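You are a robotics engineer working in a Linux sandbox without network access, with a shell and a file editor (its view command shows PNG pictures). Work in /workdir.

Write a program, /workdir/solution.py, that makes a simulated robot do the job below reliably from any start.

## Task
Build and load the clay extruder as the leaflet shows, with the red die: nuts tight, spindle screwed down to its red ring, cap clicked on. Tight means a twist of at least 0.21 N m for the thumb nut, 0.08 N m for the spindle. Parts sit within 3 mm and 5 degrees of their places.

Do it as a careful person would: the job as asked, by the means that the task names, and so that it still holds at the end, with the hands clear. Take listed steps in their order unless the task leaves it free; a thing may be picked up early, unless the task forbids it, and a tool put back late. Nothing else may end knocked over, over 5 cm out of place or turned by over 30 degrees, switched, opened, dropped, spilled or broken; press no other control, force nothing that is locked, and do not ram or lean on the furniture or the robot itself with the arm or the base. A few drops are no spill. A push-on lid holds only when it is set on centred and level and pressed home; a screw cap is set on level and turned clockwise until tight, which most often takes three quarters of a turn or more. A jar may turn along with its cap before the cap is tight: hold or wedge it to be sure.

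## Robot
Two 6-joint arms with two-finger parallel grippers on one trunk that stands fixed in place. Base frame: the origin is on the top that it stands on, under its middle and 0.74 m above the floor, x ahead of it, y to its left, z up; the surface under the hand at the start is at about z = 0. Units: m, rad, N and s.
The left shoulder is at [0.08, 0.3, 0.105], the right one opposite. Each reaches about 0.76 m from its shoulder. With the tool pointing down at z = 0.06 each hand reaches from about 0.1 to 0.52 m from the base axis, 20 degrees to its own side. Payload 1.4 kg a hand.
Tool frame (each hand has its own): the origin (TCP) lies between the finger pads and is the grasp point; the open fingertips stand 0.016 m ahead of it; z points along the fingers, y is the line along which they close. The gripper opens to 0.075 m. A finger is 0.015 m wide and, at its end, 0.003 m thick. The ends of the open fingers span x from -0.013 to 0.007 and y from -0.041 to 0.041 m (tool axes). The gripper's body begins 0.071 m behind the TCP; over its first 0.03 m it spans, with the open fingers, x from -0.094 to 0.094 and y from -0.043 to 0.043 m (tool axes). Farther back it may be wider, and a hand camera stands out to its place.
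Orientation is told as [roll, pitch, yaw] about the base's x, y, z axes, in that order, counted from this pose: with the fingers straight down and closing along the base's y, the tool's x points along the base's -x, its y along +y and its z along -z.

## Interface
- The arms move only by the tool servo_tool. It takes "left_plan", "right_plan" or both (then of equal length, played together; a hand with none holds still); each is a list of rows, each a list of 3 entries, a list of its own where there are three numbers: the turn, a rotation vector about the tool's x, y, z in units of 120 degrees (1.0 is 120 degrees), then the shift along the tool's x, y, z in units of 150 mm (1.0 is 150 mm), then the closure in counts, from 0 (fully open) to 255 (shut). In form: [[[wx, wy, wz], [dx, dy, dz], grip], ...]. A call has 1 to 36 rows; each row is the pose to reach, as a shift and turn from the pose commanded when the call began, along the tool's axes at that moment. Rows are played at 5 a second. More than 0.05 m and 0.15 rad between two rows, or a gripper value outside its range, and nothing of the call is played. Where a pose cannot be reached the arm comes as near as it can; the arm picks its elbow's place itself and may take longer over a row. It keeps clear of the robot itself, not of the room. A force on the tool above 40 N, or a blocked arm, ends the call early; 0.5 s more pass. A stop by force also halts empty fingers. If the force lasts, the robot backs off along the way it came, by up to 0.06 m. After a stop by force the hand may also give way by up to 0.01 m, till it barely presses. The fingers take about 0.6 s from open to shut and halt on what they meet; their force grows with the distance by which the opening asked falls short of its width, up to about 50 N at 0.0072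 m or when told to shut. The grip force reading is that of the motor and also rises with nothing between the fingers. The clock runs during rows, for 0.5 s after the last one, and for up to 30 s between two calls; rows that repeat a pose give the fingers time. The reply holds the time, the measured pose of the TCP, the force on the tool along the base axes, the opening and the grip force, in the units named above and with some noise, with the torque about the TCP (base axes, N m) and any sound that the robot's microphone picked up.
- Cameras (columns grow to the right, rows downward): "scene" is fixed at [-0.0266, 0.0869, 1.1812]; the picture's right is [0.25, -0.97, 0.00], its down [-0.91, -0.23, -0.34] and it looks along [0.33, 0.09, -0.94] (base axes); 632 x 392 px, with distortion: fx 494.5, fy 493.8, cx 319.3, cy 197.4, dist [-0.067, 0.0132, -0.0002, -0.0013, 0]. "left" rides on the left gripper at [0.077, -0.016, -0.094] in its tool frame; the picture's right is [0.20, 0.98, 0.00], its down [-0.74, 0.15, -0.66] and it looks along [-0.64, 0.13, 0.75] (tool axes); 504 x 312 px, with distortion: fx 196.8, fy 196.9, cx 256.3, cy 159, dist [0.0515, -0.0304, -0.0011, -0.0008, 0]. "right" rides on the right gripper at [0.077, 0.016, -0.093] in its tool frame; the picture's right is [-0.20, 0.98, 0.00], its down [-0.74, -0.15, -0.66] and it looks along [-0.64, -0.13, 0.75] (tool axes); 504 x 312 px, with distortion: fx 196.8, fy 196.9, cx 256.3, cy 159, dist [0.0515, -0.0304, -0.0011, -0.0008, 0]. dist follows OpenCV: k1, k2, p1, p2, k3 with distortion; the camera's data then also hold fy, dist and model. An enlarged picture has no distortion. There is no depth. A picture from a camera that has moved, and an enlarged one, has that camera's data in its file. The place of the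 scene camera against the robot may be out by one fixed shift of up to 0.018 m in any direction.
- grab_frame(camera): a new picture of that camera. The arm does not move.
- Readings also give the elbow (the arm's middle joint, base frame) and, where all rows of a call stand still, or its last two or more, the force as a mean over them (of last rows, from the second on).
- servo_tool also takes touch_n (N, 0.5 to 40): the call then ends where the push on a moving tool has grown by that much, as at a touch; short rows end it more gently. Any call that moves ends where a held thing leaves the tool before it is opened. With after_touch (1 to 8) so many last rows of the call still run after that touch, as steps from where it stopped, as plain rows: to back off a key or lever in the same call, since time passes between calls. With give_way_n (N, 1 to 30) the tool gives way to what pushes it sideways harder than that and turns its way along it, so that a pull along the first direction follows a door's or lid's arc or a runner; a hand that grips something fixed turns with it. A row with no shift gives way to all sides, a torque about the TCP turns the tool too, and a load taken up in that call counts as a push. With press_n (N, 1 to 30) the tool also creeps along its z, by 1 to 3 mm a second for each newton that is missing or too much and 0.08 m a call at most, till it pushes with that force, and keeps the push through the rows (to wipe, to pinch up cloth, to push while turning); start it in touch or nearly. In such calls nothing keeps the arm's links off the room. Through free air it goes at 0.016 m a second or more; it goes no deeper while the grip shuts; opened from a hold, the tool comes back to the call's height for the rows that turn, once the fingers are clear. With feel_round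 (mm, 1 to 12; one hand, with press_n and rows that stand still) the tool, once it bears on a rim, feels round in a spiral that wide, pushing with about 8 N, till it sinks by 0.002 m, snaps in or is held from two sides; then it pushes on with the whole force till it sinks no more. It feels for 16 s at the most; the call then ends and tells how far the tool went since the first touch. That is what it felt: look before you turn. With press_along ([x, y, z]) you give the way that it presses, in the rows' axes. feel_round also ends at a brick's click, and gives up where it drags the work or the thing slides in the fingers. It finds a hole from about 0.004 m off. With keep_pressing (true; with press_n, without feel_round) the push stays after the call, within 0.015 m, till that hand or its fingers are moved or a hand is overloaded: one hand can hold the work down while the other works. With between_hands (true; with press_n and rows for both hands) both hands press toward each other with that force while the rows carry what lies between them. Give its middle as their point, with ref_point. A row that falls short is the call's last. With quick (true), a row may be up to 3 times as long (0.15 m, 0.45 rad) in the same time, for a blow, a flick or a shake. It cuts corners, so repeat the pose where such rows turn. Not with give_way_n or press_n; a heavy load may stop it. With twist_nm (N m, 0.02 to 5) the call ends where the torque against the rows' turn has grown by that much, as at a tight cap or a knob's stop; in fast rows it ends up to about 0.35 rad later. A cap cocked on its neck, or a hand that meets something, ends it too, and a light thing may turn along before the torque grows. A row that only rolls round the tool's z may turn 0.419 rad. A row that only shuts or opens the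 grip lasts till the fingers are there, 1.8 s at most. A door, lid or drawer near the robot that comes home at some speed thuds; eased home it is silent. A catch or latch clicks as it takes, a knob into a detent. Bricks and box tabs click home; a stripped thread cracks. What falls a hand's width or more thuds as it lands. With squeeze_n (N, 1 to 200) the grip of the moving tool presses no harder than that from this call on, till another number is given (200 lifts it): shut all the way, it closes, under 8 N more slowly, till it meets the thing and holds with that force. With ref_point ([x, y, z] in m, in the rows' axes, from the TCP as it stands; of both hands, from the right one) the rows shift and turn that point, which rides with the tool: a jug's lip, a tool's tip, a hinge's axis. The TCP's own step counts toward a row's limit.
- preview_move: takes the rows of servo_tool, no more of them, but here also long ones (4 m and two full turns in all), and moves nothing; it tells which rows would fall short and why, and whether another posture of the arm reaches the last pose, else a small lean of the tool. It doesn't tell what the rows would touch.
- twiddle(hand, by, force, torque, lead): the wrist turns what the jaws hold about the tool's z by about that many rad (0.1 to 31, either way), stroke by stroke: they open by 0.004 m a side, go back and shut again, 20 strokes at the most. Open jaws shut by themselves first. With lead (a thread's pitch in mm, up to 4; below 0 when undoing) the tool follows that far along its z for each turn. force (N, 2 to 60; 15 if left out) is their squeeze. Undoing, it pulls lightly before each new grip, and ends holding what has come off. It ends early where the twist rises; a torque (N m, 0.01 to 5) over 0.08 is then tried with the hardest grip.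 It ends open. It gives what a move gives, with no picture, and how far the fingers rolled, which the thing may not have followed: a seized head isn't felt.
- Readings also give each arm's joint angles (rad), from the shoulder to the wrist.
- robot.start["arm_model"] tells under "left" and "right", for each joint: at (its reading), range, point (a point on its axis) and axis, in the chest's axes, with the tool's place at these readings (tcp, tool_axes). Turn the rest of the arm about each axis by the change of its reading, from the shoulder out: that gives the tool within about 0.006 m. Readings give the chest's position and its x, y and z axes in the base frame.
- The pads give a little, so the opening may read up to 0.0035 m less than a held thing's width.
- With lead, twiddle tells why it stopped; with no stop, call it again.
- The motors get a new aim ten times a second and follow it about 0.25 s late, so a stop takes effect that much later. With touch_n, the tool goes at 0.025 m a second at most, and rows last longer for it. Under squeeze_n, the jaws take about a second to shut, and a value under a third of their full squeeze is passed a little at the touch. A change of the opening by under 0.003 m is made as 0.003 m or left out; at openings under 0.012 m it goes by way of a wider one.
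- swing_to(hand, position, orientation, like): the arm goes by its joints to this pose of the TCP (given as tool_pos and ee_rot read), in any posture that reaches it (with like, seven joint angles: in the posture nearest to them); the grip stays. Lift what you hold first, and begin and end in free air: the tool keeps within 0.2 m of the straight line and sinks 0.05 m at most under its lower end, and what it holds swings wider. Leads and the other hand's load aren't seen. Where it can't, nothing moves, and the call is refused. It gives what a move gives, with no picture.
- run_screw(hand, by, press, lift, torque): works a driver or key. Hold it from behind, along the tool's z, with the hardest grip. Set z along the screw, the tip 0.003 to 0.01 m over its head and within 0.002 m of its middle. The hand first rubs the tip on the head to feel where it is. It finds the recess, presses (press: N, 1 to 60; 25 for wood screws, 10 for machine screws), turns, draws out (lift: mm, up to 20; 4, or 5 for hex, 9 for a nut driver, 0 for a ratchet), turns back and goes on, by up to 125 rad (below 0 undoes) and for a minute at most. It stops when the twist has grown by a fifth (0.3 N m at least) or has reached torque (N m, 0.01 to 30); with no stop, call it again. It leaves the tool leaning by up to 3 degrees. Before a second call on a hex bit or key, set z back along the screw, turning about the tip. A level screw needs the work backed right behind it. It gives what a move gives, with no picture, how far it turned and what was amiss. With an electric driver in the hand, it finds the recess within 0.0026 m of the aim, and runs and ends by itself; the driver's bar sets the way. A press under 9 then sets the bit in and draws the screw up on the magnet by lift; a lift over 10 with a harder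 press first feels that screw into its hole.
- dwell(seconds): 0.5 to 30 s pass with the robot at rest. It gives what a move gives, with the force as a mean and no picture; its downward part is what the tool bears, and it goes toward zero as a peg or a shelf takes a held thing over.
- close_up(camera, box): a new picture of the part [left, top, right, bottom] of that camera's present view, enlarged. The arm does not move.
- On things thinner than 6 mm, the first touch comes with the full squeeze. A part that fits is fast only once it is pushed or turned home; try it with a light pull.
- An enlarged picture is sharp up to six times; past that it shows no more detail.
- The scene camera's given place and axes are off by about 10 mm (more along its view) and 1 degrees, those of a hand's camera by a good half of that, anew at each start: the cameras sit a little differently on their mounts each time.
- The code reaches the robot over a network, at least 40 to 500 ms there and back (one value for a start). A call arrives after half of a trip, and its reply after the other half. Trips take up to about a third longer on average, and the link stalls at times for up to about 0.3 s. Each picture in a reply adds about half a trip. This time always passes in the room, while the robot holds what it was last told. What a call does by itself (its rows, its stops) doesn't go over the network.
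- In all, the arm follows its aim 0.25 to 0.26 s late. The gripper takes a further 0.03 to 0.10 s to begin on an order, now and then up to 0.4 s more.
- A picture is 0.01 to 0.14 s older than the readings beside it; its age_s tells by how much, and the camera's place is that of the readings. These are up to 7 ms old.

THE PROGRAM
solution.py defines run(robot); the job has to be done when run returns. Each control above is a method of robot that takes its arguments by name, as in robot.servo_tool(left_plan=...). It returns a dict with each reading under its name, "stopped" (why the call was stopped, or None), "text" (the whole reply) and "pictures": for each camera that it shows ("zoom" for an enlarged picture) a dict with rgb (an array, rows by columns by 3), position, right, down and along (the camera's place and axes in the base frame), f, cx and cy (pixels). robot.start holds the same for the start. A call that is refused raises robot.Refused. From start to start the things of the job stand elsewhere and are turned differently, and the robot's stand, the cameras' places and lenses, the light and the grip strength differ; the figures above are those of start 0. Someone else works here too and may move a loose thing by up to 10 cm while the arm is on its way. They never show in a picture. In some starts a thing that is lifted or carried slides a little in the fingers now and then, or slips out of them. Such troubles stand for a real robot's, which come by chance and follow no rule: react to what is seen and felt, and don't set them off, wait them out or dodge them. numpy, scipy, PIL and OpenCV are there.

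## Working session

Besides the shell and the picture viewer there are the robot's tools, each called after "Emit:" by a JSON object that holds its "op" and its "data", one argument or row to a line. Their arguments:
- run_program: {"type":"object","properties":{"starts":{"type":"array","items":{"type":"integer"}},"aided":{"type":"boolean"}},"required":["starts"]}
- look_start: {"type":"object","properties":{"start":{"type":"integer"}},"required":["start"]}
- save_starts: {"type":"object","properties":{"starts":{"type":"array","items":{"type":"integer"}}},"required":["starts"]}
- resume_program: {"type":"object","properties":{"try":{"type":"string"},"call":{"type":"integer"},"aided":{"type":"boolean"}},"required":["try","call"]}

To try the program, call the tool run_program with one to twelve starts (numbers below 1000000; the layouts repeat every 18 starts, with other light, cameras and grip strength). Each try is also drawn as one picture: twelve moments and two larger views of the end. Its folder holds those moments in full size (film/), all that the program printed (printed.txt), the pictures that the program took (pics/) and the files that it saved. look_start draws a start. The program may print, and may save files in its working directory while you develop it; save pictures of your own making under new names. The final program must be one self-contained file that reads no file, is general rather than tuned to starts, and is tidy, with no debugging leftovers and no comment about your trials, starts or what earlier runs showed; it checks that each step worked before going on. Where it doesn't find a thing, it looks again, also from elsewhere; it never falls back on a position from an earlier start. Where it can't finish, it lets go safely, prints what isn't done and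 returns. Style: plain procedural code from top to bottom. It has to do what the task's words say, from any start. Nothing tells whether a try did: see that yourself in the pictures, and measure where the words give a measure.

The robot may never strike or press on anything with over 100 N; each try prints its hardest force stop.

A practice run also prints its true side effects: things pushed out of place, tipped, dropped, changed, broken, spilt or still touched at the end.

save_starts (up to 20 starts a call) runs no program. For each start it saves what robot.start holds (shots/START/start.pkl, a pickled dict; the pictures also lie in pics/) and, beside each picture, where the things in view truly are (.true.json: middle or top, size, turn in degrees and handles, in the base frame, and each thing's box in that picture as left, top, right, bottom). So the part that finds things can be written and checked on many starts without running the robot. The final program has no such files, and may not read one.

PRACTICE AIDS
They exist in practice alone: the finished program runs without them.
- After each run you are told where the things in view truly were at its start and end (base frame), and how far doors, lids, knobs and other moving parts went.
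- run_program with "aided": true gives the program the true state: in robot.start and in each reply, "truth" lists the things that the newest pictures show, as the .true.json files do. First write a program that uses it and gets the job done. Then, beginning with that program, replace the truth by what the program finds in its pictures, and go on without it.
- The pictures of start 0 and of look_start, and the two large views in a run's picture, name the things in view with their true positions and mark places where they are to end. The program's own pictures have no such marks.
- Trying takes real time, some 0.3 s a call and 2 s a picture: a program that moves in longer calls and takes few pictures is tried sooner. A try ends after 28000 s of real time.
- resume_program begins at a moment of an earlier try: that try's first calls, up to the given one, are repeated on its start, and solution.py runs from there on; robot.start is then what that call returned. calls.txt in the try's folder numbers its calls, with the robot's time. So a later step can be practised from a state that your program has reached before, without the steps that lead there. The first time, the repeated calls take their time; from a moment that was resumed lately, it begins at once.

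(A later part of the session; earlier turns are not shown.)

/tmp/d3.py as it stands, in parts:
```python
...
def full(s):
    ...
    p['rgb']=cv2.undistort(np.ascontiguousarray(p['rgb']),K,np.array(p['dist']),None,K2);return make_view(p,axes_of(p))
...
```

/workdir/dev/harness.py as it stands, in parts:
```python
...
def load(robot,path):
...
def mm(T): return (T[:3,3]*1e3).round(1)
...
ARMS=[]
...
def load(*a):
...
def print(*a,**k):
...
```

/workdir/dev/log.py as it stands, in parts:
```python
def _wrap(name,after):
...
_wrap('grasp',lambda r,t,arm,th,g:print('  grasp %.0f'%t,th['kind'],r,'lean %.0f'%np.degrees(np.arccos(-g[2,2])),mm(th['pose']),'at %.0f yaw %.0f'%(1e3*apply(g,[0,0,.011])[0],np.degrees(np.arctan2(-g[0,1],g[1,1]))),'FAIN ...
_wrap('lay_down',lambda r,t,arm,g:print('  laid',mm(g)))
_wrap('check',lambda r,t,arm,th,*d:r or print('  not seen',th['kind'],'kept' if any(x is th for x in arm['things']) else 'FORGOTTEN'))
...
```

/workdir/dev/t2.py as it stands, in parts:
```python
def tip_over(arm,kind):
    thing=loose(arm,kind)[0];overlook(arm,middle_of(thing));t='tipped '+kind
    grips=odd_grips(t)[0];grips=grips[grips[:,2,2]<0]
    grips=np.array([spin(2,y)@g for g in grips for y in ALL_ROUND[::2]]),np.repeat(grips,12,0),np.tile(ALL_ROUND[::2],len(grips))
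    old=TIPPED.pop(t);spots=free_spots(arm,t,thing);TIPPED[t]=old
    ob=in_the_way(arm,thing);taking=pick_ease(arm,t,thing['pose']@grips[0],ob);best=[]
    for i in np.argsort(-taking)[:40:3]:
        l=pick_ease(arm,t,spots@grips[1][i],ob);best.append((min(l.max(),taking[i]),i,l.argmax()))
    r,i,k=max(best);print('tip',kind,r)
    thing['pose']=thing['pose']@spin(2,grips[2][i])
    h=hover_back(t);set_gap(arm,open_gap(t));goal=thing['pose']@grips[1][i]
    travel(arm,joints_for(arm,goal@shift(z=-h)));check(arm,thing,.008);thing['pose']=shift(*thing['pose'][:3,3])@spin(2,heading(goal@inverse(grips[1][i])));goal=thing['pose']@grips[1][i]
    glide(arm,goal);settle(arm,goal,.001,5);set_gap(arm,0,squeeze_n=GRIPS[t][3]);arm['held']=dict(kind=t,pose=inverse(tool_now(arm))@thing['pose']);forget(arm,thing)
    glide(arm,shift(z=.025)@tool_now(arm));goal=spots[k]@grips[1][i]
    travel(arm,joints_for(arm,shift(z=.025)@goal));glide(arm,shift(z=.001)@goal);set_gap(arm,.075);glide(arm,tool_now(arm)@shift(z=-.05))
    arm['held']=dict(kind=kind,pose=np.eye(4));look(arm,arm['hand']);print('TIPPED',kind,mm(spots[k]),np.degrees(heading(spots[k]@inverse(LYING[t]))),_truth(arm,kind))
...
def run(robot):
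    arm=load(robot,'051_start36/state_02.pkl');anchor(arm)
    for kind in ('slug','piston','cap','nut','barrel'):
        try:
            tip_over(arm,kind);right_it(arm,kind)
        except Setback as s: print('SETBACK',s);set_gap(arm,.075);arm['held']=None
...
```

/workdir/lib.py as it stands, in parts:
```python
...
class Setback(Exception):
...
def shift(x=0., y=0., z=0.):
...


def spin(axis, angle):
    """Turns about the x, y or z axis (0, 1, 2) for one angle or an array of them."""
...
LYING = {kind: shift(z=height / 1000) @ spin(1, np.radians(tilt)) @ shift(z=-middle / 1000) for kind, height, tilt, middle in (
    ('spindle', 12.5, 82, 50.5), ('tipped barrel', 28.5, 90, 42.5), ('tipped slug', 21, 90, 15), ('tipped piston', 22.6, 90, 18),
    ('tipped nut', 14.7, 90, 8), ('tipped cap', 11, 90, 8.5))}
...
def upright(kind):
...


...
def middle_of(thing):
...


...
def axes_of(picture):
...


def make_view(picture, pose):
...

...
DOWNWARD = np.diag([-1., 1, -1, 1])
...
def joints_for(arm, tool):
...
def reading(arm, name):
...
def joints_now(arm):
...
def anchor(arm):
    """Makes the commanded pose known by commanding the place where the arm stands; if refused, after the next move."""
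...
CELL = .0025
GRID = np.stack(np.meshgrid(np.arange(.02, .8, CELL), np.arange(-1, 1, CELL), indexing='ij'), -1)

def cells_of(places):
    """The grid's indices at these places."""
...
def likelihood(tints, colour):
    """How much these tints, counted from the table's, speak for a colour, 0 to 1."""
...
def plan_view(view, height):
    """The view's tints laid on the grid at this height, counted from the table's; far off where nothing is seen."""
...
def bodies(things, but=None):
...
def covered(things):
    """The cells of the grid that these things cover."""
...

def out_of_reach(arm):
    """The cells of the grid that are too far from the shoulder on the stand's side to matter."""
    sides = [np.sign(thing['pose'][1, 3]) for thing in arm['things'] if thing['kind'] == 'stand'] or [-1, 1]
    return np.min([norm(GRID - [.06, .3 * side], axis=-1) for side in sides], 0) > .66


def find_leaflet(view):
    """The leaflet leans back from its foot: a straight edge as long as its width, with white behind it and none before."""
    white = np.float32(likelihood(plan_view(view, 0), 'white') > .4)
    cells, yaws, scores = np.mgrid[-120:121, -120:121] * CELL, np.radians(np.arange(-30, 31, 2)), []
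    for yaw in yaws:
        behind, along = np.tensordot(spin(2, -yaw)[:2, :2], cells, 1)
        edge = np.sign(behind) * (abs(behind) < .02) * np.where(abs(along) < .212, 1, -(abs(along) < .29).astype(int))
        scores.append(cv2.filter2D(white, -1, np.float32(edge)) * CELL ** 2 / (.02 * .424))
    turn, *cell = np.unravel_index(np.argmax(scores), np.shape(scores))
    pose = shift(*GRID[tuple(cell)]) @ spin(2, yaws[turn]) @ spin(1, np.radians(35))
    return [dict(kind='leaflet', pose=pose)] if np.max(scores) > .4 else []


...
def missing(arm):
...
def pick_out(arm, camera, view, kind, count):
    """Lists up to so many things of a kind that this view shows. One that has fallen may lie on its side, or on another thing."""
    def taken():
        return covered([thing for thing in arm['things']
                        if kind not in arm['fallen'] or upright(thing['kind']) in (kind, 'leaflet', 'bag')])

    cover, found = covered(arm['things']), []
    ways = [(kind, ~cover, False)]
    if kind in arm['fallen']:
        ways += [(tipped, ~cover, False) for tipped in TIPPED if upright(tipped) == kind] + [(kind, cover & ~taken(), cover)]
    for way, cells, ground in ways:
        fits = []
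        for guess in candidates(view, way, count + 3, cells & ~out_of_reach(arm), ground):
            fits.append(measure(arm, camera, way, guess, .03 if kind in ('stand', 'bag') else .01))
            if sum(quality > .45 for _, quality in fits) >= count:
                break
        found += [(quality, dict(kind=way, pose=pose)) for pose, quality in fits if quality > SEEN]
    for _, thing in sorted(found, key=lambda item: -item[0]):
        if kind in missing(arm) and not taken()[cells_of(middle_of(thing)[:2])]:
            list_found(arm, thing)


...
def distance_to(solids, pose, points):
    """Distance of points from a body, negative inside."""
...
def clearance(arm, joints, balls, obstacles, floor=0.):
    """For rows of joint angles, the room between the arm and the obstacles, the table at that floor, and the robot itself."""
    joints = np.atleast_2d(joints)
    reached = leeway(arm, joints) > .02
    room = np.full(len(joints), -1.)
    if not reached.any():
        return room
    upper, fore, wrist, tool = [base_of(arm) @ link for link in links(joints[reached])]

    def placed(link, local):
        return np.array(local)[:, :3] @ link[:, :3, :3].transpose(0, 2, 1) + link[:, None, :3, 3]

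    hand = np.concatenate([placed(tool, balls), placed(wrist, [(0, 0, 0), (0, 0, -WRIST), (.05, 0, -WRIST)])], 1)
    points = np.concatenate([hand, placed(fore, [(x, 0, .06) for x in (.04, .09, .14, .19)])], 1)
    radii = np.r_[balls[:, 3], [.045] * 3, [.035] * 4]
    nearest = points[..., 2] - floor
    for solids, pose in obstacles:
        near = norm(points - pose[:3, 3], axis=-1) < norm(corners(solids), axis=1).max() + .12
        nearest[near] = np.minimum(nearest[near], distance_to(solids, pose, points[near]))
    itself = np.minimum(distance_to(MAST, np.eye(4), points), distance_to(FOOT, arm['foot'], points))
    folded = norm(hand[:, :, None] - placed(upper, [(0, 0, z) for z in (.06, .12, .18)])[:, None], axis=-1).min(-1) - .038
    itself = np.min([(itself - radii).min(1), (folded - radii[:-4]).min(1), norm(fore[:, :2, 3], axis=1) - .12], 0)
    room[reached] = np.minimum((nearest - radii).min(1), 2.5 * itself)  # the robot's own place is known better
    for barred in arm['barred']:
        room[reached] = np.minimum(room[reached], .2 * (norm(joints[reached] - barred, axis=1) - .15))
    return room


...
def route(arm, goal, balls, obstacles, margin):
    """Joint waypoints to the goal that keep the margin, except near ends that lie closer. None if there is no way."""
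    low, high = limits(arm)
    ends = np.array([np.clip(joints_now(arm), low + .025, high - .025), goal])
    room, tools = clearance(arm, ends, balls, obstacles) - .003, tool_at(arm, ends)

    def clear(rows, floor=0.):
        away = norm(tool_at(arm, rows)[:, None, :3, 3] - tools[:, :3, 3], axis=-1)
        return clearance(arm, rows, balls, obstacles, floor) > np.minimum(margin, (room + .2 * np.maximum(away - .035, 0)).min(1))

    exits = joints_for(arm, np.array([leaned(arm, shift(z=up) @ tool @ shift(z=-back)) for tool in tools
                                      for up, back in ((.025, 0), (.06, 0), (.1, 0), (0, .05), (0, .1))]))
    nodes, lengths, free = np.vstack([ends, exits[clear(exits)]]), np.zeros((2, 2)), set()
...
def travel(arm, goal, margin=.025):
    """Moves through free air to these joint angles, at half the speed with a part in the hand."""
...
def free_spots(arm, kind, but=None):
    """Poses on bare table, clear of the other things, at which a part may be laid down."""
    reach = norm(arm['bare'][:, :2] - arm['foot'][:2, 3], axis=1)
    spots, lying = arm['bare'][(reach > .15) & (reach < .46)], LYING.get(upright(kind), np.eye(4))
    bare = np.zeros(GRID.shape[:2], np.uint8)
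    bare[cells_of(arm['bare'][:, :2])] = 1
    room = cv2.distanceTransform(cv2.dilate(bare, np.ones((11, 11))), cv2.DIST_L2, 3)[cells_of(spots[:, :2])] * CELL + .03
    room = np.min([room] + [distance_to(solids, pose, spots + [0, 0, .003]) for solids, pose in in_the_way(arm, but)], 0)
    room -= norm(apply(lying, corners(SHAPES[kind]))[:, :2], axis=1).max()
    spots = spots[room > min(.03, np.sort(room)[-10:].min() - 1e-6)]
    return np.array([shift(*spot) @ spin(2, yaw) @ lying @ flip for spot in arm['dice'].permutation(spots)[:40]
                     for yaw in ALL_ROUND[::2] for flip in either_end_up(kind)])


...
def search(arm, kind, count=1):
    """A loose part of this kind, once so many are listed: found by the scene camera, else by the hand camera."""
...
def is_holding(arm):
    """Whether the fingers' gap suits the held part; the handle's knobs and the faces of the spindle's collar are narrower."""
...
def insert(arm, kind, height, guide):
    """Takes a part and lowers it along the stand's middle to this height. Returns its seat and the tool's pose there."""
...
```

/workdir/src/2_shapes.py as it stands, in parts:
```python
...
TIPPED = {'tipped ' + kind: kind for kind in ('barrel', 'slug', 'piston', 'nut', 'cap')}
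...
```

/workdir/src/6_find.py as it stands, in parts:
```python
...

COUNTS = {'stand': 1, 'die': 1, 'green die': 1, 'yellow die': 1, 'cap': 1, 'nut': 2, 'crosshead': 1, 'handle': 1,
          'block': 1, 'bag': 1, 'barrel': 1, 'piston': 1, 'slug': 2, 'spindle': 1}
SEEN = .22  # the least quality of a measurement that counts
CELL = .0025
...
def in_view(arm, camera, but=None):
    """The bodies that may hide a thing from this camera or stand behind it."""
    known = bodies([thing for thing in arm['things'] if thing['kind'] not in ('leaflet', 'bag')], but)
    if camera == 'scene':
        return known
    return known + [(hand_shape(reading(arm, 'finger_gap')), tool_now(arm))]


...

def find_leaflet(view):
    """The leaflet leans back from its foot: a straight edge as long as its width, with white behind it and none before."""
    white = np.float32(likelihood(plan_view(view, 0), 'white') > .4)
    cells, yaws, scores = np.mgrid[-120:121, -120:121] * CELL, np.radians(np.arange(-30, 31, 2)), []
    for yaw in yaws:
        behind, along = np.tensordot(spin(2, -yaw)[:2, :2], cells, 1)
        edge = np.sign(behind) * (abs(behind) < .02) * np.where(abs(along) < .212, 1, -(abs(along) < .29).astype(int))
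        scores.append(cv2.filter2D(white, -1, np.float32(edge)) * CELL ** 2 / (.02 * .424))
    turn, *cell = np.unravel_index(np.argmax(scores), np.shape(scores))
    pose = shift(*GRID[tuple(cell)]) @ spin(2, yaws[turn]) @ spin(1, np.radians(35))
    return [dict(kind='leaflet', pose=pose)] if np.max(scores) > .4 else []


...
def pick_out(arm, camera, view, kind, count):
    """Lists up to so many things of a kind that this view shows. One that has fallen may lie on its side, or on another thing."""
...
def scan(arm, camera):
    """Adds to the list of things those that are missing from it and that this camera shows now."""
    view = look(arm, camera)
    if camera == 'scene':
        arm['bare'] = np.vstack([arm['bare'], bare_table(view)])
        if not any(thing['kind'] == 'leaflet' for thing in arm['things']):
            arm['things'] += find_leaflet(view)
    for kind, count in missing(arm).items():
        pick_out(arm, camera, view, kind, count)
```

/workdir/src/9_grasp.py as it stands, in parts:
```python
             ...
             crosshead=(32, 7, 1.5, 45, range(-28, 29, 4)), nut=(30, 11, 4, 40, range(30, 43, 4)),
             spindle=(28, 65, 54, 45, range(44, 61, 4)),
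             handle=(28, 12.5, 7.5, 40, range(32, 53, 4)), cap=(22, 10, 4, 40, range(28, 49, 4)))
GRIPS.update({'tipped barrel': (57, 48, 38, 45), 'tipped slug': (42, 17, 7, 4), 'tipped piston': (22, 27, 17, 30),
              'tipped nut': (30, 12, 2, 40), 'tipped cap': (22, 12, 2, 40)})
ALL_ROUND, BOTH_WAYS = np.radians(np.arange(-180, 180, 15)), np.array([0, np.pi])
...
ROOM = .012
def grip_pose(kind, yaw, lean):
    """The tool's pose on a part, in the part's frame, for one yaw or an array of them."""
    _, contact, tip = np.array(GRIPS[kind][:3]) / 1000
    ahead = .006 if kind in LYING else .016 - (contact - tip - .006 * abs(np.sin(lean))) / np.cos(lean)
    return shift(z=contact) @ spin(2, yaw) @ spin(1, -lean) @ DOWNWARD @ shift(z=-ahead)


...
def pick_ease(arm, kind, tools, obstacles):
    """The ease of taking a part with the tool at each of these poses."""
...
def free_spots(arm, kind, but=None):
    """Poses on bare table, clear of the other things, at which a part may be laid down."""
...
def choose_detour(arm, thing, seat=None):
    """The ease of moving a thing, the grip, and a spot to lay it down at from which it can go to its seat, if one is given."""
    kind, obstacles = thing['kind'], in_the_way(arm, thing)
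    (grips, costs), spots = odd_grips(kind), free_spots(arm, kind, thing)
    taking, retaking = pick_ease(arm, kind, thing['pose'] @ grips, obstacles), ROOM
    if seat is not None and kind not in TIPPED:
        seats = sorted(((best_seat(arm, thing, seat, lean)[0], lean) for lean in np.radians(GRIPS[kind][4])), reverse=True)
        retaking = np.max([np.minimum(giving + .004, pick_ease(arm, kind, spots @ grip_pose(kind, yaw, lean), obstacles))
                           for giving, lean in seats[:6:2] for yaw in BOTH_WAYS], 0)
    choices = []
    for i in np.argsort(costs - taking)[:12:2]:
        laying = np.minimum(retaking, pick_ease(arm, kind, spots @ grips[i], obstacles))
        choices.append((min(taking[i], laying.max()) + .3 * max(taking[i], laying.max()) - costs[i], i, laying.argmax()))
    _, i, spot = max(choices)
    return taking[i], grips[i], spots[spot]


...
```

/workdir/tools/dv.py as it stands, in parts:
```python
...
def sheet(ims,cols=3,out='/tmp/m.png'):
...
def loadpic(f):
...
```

View /tmp/m.png

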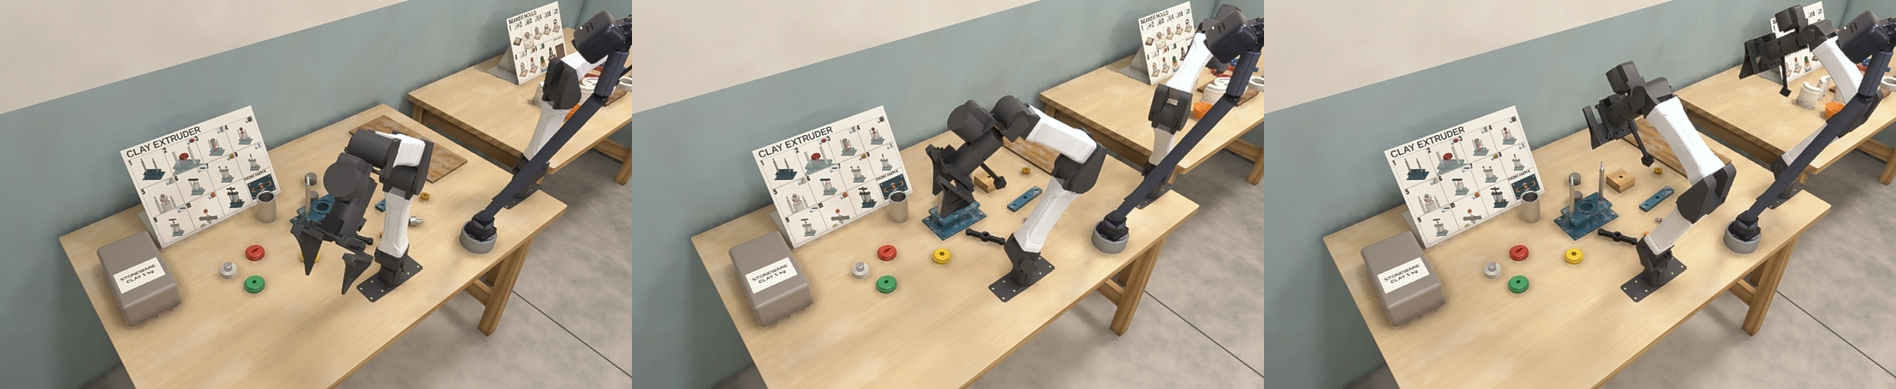

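```bash
cd /workdir && cat > /tmp/a.py <<'E'
import sys;sys.path.insert(0,'/workdir/tools');sys.path.insert(0,'/workdir')
from dv import *
import re,os
def scenes(d):
    P=sorted(glob.glob(d+'/pics/*_zoom.png'),key=lambda f:int(re.search(r'/(\d+)_',f.split('pics')[1])[1]));out=[]
    for p in P[:90]:
        j=json.load(open(p[:-4]+'.json'))
        if j['position'][2]<.6: break
        if not out or j['f']<out[0]['f']*1.02: out.append(loadpic(p))
    return out
def scores(view,thr=.4):
    white = np.float32(likelihood(plan_view(view, 0), 'white') > thr)
    cells, yaws, S = np.mgrid[-120:121, -120:121] * CELL, np.radians(np.arange(-30, 31, 2)), []
    for yaw in yaws:
        behind, along = np.tensordot(spin(2, -yaw)[:2, :2], cells, 1)
        edge = np.sign(behind) * (abs(behind) < .02) * np.where(abs(along) < .212, 1, -(abs(along) < .29).astype(int))
        S.append(cv2.filter2D(white, -1, np.float32(edge)) * CELL ** 2 / (.02 * .424))
    return np.array(S),white
if __name__=='__main__':
  ims=[]
  for d in sorted(glob.glob('runs/05[01]*')):
    V=scenes(d);out=[]
    for j in V:
        v=make_view(j,axes_of(j));S,w=scores(v);B=S.max(0);r=[]
        for k in range(2):
            c=np.unravel_index(B.argmax(),B.shape);r.append('%.2f@%s'%(B[c],(GRID[c]*1e3).round()));B[norm(GRID-GRID[c],axis=-1)<.25]=0
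        out.append(' '.join(r))
        if d[-2:] in('36','25','29') and j is V[0]: ims.append(np.dstack([w[::-1,::-1]*255]*3).astype(np.uint8));ims.append(j['rgb'])
    print(d[5:],np.round(V[0]['position'],2),' | '.join(out))
  sheet(ims,2)
E
cp /tmp/a.py tools/leaf.py; python3 tools/leaf.py
```

```text
050_start18 [0.04 0.23 1.2 ] 0.78@[557. 567.] 0.62@[372. 932.]
050_start19 [-0.08 -0.42  1.42] 0.91@[535.  17.] 0.67@[ 62. 682.] | 0.93@[535.  17.] 0.64@[ 787. -660.] | 0.92@[535.  17.] 0.62@[ 787. -663.]
050_start20 [-0.57  1.06  1.56] 0.83@[625. 462.] 0.42@[ 177. -680.] | 0.83@[625. 462.] 0.64@[ 350. -958.] | 0.83@[625. 462.] 0.47@[ 162. -728.]
050_start22 [ 0.08 -0.21  1.19] 0.84@[595. -65.] 0.42@[385. 245.]
050_start24 [-0.17 -0.03  1.52] 0.87@[557. 525.] 0.60@[ 62. 610.] | 0.85@[557. 527.] 0.54@[347. 972.]
050_start25 [-0.2   1.26  0.91] 0.85@[552. 565.] 0.82@[ 100. -710.] | 0.83@[555. 560.] 0.82@[97.  5.] | 0.85@[552. 560.] 0.83@[  67. -743.]
050_start26 [-0.01 -0.02  1.16] 0.77@[565. 505.] 0.63@[ 60. 610.]
050_start27 [0.09 0.13 1.1 ] 0.88@[560.  -3.] 0.39@[  20. -830.]
050_start28 [-0.1  -0.32  1.44] 0.92@[527.  35.] 0.76@[ 777. -400.] | 0.93@[527.  32.] 0.76@[ 775. -403.] | 0.92@[527.  32.] 0.80@[ 775. -393.]
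050_start29 [0.07 1.2  1.1 ] 0.84@[557. 535.] 0.33@[642. 297.] | 0.85@[557. 540.] 0.34@[642. 297.] | 0.85@[557. 535.] 0.59@[  65. -970.]
050_start32 [-0.17 -0.06  1.53] 0.83@[600. 530.] 0.62@[ 97. 572.] | 0.83@[597. 517.] 0.61@[397. 970.] | 0.83@[597. 520.] 0.61@[397. 970.]
050_start35 [-0.09 -0.35  1.05] 0.82@[587. 560.] 0.75@[125. 985.] | 0.83@[587. 557.] 0.80@[155. 810.] | 0.67@[587. 520.] 0.42@[637. 795.]
051_start21 [-0.21 -0.41  1.43] 0.89@[520. -55.] 0.78@[470. 685.] | 0.87@[522. -58.] 0.76@[155. 697.]
051_start23 [-0.09 -0.24  1.1 ] 0.94@[572.  35.] 0.65@[102. 685.] | 0.91@[572.  37.] 0.78@[142. 762.] | 0.91@[572.  37.] 0.54@[605. 945.]
051_start30 [0.04 0.17 1.05] 0.97@[560. -25.] 0.30@[ 525. -310.]
051_start31 [-0.11  0.45  1.53] 0.91@[562. 522.] 0.51@[357. 965.] | 0.91@[562. 522.] 0.52@[357. 965.] | 0.92@[562. 522.] 0.52@[357. 962.]
051_start33 [-0.13 -0.13  1.44] 0.85@[570.  -5.] 0.58@[  60. -590.] | 0.85@[570.  -8.] 0.41@[ 105. -418.] | 0.84@[572.  -5.] 0.35@[780. 655.]
051_start34 [0.04 0.06 1.09] 0.81@[552. -65.] 0.38@[375. 342.]
051_start36 [-0.49  0.99  1.02] 0.82@[ 215. -743.] 0.75@[602. 585.] | 0.76@[602. 585.] 0.70@[200.  -8.] | 0.87@[ 212. -720.] 0.75@[602. 585.]
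051_start37 [-0.14 -0.31  1.43] 0.93@[560.  27.] 0.63@[ 97. 682.] | 0.93@[560.  32.] 0.48@[125. 647.] | 0.93@[560.  27.] 0.38@[660. 690.]
051_start40 [ 0.08 -0.2   1.19] 0.82@[547. -88.] 0.82@[ 782. -518.]
051_start46 [ 0.09 -0.08  1.13] 0.90@[550.  67.] 0.38@[327. 305.]
051_start47 [-0.02  0.24  1.18] 0.84@[545. 560.] 0.58@[360. 937.]
051_start53 [-0.03 -0.09  1.19] 0.84@[575. 510.] 0.72@[ 72. 607.]
```

View /tmp/m.png

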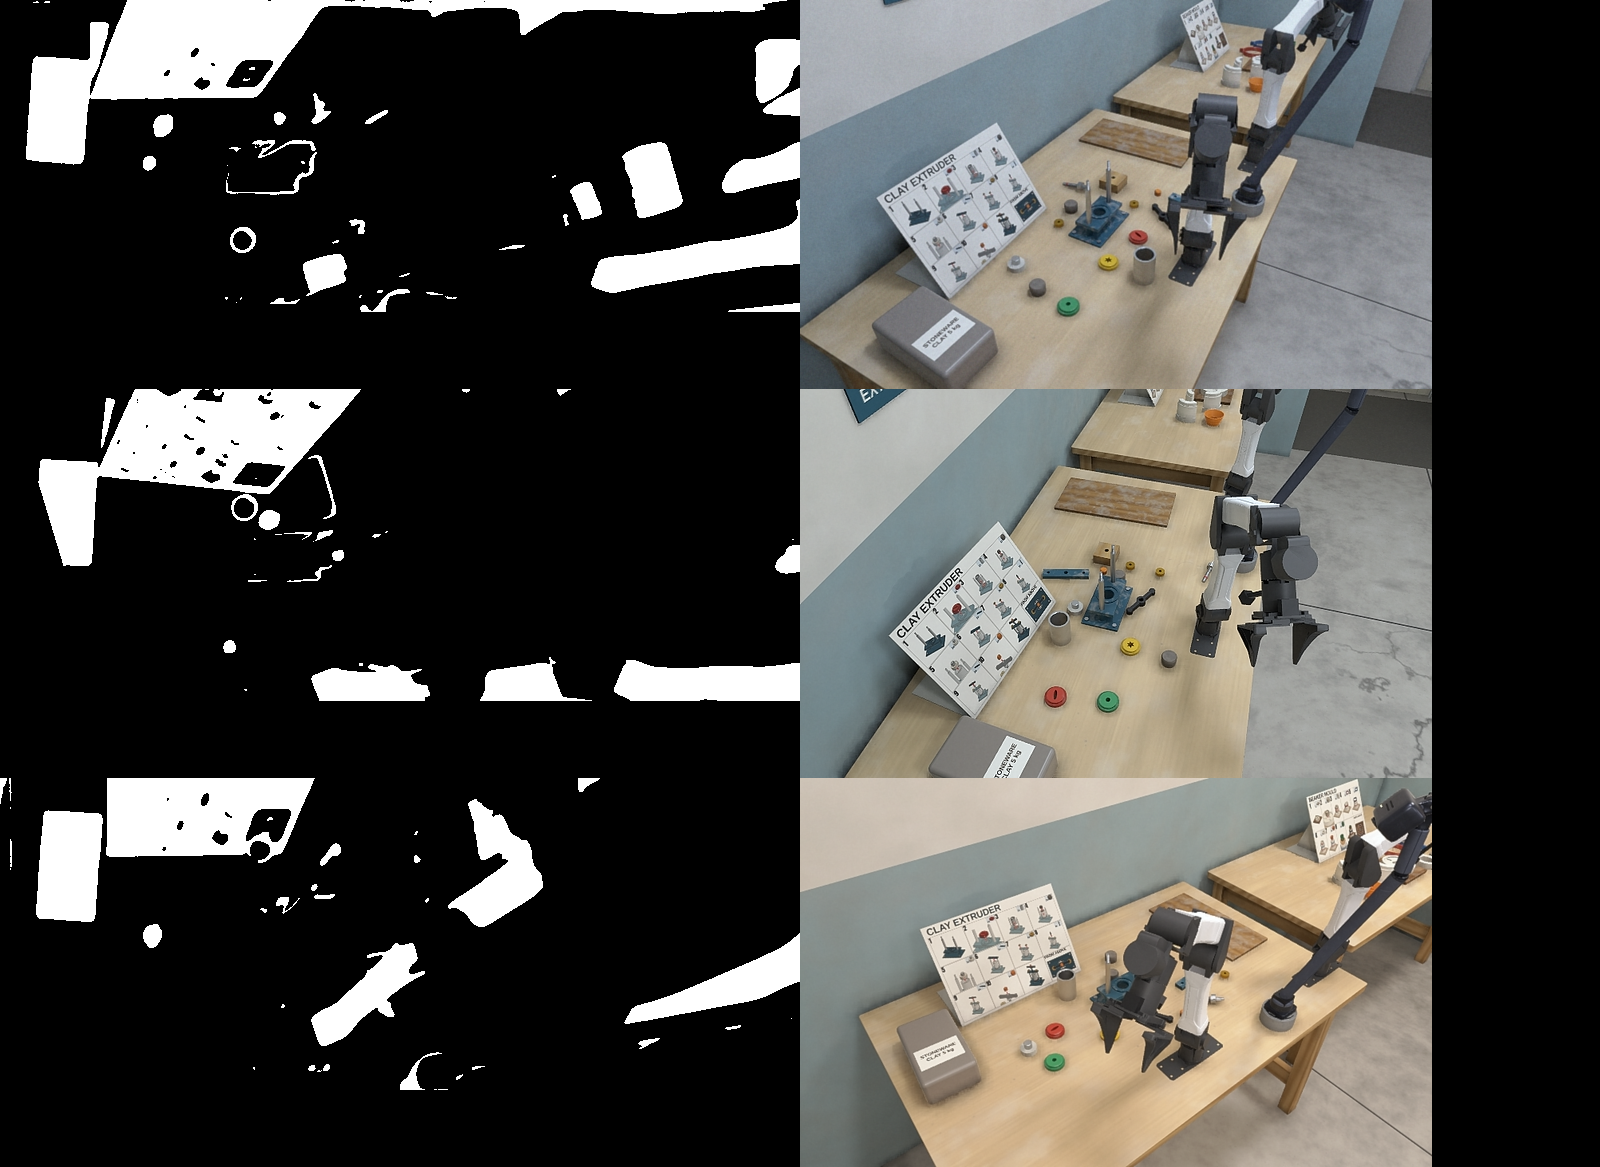

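```bash
cd /workdir && cat > /tmp/e.py <<'E'
import sys;sys.path.insert(0,'tools');from sub import sub
sub('src/6_find.py',"np.arange(.02, .8, CELL)","np.arange(-.06, .8, CELL)")
sub('src/6_find.py','''def out_of_reach(arm):
    """The cells of the grid that are too far from the shoulder on the stand's side to matter."""
    sides = [np.sign(thing['pose'][1, 3]) for thing in arm['things'] if thing['kind'] == 'stand'] or [-1, 1]
    return np.min([norm(GRID - [.06, .3 * side], axis=-1) for side in sides], 0) > .66
''','''def within_reach(arm, kind):
    """The cells of the grid at which a thing of this kind is near enough to the shoulder on the stand's side to matter."""
    sides = [np.sign(thing['pose'][1, 3]) for thing in arm['things'] if thing['kind'] == 'stand'] or [-1, 1]
    return np.min([norm(GRID - [.06, .3 * side], axis=-1) for side in sides], 0) < (.76 if kind == 'bag' else .66)
''')
sub('src/6_find.py',"cells & ~out_of_reach(arm)","cells & within_reach(arm, kind)")
sub('src/6_find.py','''    """The leaflet leans back from its foot: a straight edge as long as its width, with white behind it and none before."""''',
'''    """The leaflet leans back from its foot: an edge as long as its width, before the wall, with white behind it and none before."""''')
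sub('src/6_find.py',"""        scores.append(cv2.filter2D(white, -1, np.float32(edge)) * CELL ** 2 / (.02 * .424))
""","""        face = (abs(behind - .11) < .03) & (abs(along) < .12)
        template = np.float32(edge * CELL ** 2 / (.02 * .424) + .5 * face / face.sum())
        scores.append(cv2.filter2D(white, -1, template) * (abs(GRID[..., 0] - .5) < .2))
""")
sub('src/6_find.py',"np.max(scores) > .4 else","np.max(scores) > .75 else")
sub('src/6_find.py','''    def taken():
        return covered([thing for thing in arm['things']
                        if kind not in arm['fallen'] or upright(thing['kind']) in (kind, 'leaflet', 'bag')])

''','')
sub('src/6_find.py',"(kind, cover & ~taken(), cover)","(kind, cover, cover)")
sub('src/6_find.py',"        if kind in missing(arm) and not taken()[cells_of(middle_of(thing)[:2])]:\n","        if kind in missing(arm) and all(distance_to(solids, pose, middle_of(thing)) > .003 for solids, pose in bodies(arm['things'])):\n")
sub('src/9_grasp.py',"arm['bare'][(reach > .15) & (reach < .46)], LYING","arm['bare'][(reach > .15) & (reach < .46) & (arm['bare'][:, 0] > .04)], LYING")
# the table does not give way; ends that cannot be judged
sub('src/7_route.py',"""    nearest = points[..., 2] - floor
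""","""    height = points[..., 2] - radii
    nearest = radii + np.minimum(height - floor, 5 * height + .012)
""")
sub('src/7_route.py',"""    ends = np.array([np.clip(joints_now(arm), low + .025, high - .025), goal])
""","""    ends = np.clip([joints_now(arm), goal], low + .025, high - .025)
""")
sub('src/7_route.py',"""        return clearance(arm, rows, balls, obstacles, floor) > np.minimum(margin, (room + .2 * np.maximum(away - .035, 0)).min(1))
""","""        allowed = np.maximum(room + .2 * np.maximum(away - .035, 0), away - .07)
        return clearance(arm, rows, balls, obstacles, floor) > np.minimum(margin, allowed.min(1))
""")
E
python3 /tmp/e.py && python3 tools/build.py lib && cat > /tmp/a.py <<'E'
import sys;sys.path.insert(0,'/workdir/tools');sys.path.insert(0,'/workdir')
from leaf import *
import lib
for d in sorted(glob.glob('runs/05[01]*')+glob.glob('runs/047*')):
    out=[]
    for j in scenes(d)[:1]:
        view=make_view(j,axes_of(j))
        white = np.float32(likelihood(plan_view(view, 0), 'white') > .4)
        cells, yaws, S = np.mgrid[-120:121, -120:121] * CELL, np.radians(np.arange(-30, 31, 2)), []
        for yaw in yaws:
            behind, along = np.tensordot(spin(2, -yaw)[:2, :2], cells, 1)
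            edge = np.sign(behind) * (abs(behind) < .02) * np.where(abs(along) < .212, 1, -(abs(along) < .29).astype(int))
            face = (abs(behind - .11) < .03) & (abs(along) < .12)
            template = np.float32(edge * CELL ** 2 / (.02 * .424) + .5 * face / face.sum())
            S.append(cv2.filter2D(white, -1, template) * (abs(GRID[..., 0] - .5) < .2))
        B=np.max(S,0);r=[]
        for k in range(2):
            c=np.unravel_index(B.argmax(),B.shape);r.append('%.2f@%s'%(B[c],(GRID[c]*1e3).round()));B[norm(GRID-GRID[c],axis=-1)<.25]=0
        print(d[5:],*r,end=' || ')
E
python3 /tmp/a.py
```

```text
047_start10 1.36@[563.  47.] 0.67@[375. 380.] || 047_start11 1.37@[528. 522.] 0.92@[353. 977.] || 047_start12 1.36@[535. -23.] 0.71@[340. 465.] || 047_start13 1.38@[540. 522.] 1.06@[333. 977.] || 047_start14 1.34@[585. 545.] 1.04@[375. 995.] || 047_start15 1.38@[558.  22.] 0.62@[333. 412.] || 047_start16 1.32@[535. -83.] 0.70@[ 698. -300.] || 047_start17 1.35@[575. 542.] 1.07@[380. 962.] || 047_start2 1.38@[558. 490.] 0.76@[368. 992.] || 047_start3 1.41@[543. -68.] 0.76@[448. 217.] || 047_start5 1.40@[553.  47.] 0.66@[363. 372.] || 047_start9 1.26@[523. -25.] 0.77@[ 668. -310.] || 050_start18 1.26@[558. 567.] 1.04@[373. 957.] || 050_start19 1.41@[535.  17.] 0.65@[375. 352.] || 050_start20 1.32@[625. 462.] 0.68@[300. -40.] || 050_start22 1.33@[595. -65.] 0.71@[385. 245.] || 050_start24 1.36@[558. 525.] 1.05@[350. 985.] || 050_start25 1.34@[553. 565.] 0.96@[698. 262.] || 050_start26 1.26@[565. 505.] 0.85@[373. 982.] || 050_start27 1.36@[560.  -3.] 0.66@[ 655. -235.] || 050_start28 1.41@[528.  35.] 0.70@[338. 390.] || 050_start29 1.31@[558. 535.] 0.81@[643. 297.] || 050_start32 1.32@[600. 530.] 0.96@[400. 965.] || 050_start35 1.29@[588. 560.] 0.88@[610. 810.]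 || 051_start21 1.37@[520. -55.] 1.28@[470. 685.] || 051_start23 1.42@[573.  35.] 0.88@[595. 602.] || 051_start30 1.46@[560. -25.] 0.69@[ 653. -258.] || 051_start31 1.41@[563. 522.] 0.82@[360. 965.] || 051_start33 1.34@[570.  -5.] 0.70@[370. 330.] || 051_start34 1.29@[553. -65.] 0.69@[375. 335.] || 051_start36 1.24@[603. 585.] 0.76@[628. 335.] || 051_start37 1.42@[560.  27.] 0.71@[383. 402.] || 051_start40 1.32@[548. -88.] 0.73@[343. 325.] || 051_start46 1.40@[550.  67.] 0.73@[333. 457.] || 051_start47 1.32@[545. 560.] 1.05@[363. 992.] || 051_start53 1.33@[575. 510.] 0.81@[388. 972.] || 
```

```bash
cd /workdir && cat > /tmp/e.py <<'E'
import sys;sys.path.insert(0,'tools');from sub import sub
sub('src/6_find.py',"""COUNTS = {'stand': 1, 'die': 1, 'green die': 1, 'yellow die': 1, 'cap': 1, 'nut': 2, 'crosshead': 1, 'handle': 1,
          'block': 1,""","""COUNTS = {'stand': 1, 'leaflet': 1, 'die': 1, 'green die': 1, 'yellow die': 1, 'cap': 1, 'nut': 2, 'crosshead': 1, 'handle': 1,
          'block': 1,""")
sub('src/6_find.py',"(.76 if kind == 'bag' else .66)","(.76 if kind in BULKY else .66)")
sub('src/6_find.py',"SEEN = .22","BULKY = ('leaflet', 'bag')\nSEEN = .22")
sub('src/6_find.py',"if thing['kind'] not in ('leaflet', 'bag')], but)","if thing['kind'] not in BULKY], but)")
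sub('src/6_find.py',"def find_leaflet(view):","def find_leaflet(view, allowed):")
sub('src/6_find.py',"template) * (abs(GRID[..., 0] - .5) < .2))","template) * allowed * (abs(GRID[..., 0] - .5) < .2))")
sub('src/6_find.py',"np.max(scores) > .75 else","np.max(scores) > .9 else")
sub('src/6_find.py',"""        if not any(thing['kind'] == 'leaflet' for thing in arm['things']):
            arm['things'] += find_leaflet(view)
    for kind, count in missing(arm).items():
        pick_out(arm, camera, view, kind, count)
""","""    for kind, count in missing(arm).items():
        if kind != 'leaflet':
            pick_out(arm, camera, view, kind, count)
        elif camera == 'scene':
            arm['things'] += find_leaflet(view, within_reach(arm, kind))
""")
sub('src/9_grasp.py',"spindle=(28, 65, 54,","spindle=(28, 65, 55,")
sub('src/9_grasp.py',"'tipped nut': (30, 12, 2, 40), 'tipped cap': (22, 12, 2, 40)","'tipped nut': (30, 11, 3, 40), 'tipped cap': (22, 10, 3, 40)")
sub('src/9_grasp.py',"    ahead = .006 if kind in LYING else .016 - (contact - tip - .006 * abs(np.sin(lean))) / np.cos(lean)\n    return shift(z=contact) @ spin(2, yaw) @ spin(1, -lean) @ DOWNWARD @ shift(z=-ahead)",
"    overlap = contact - tip if kind in LYING else (contact - tip - .006 * abs(np.sin(lean))) / np.cos(lean)\n    return shift(z=contact) @ spin(2, yaw) @ spin(1, -lean) @ DOWNWARD @ shift(z=overlap - .016)")
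sub('src/9_grasp.py',"""thing['pose'] @ grips, obstacles), ROOM
""","""thing['pose'] @ grips, obstacles), np.full(len(spots), ROOM)
""")
sub('src/9_grasp.py',"""    choices = []
    for i in np.argsort(costs - taking)[:12:2]:
        laying = np.minimum(retaking, pick_ease(arm, kind, spots @ grips[i], obstacles))
        choices.append((min(taking[i], laying.max()) + .3 * max(taking[i], laying.max()) - costs[i], i, laying.argmax()))
    _, i, spot = max(choices)
    return taking[i], grips[i], spots[spot]
""","""    choices, order = [], np.argsort(costs - taking)
    for i in order[:20] if kind in TIPPED else order[:12:2]:
        laying = pick_ease(arm, kind, spots @ grips[i], obstacles)
        spot = np.minimum(laying, retaking).argmax()
        worse, better = sorted([taking[i], min(laying[spot], retaking[spot])])
        choices.append((worse + .3 * better - costs[i], min(taking[i], laying[spot]), i, spot))
    _, room, i, spot = max(choices)
    return room, grips[i], spots[spot]
""")
sub('dev/log.py',"_wrap('lay_down'","_wrap('choose_detour',lambda r,t,arm,th,*a:print('  detour',th['kind'],'room %.1f'%(r[0]*1e3),'lean %.0f'%np.degrees(np.arccos(-r[1][2,2])),mm(r[2])))\n_ih=is_holding\ndef is_holding(arm):\n    r=_ih(arm)\n    if not r: print('  NOT HOLDING',arm['held']['kind'],reading(arm,'finger_gap'))\n    return r\n_wrap('lay_down'")
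E
python3 /tmp/e.py; python3 - <<'E'
import re
s=open('/workdir/dev/t2.py').read()
s=s.replace("arm=load(robot,'051_start36/state_02.pkl');anchor(arm)","arm=load(robot,'051_start47/state_02.pkl');anchor(arm)").replace("('slug','piston','cap','nut','barrel')","('barrel','cap','nut','slug','piston')")
s=s.replace("travel(arm,joints_for(arm,shift(z=.025)@goal));glide","travel(arm,joints_for(arm,shift(z=.025)@goal));glide")
s=s.replace("spots=free_spots(arm,t,thing);","spots=free_spots(arm,t,thing);spots=spots[spots[:,0,3]>.15];")
open('/workdir/dev/t2.py','w').write(s)
E
python3 tools/build.py dev/harness.py dev/log.py dev/t2.py; T=$(grep "^# seat_die" runs/051_start47/log.txt | cut -d' ' -f3); grep -B1 -A1 " $T s" runs/051_start47/calls.txt
```

```text
88 127.2 s servo_tool
89 128.4 s dwell
90 128.5 s close_up
```

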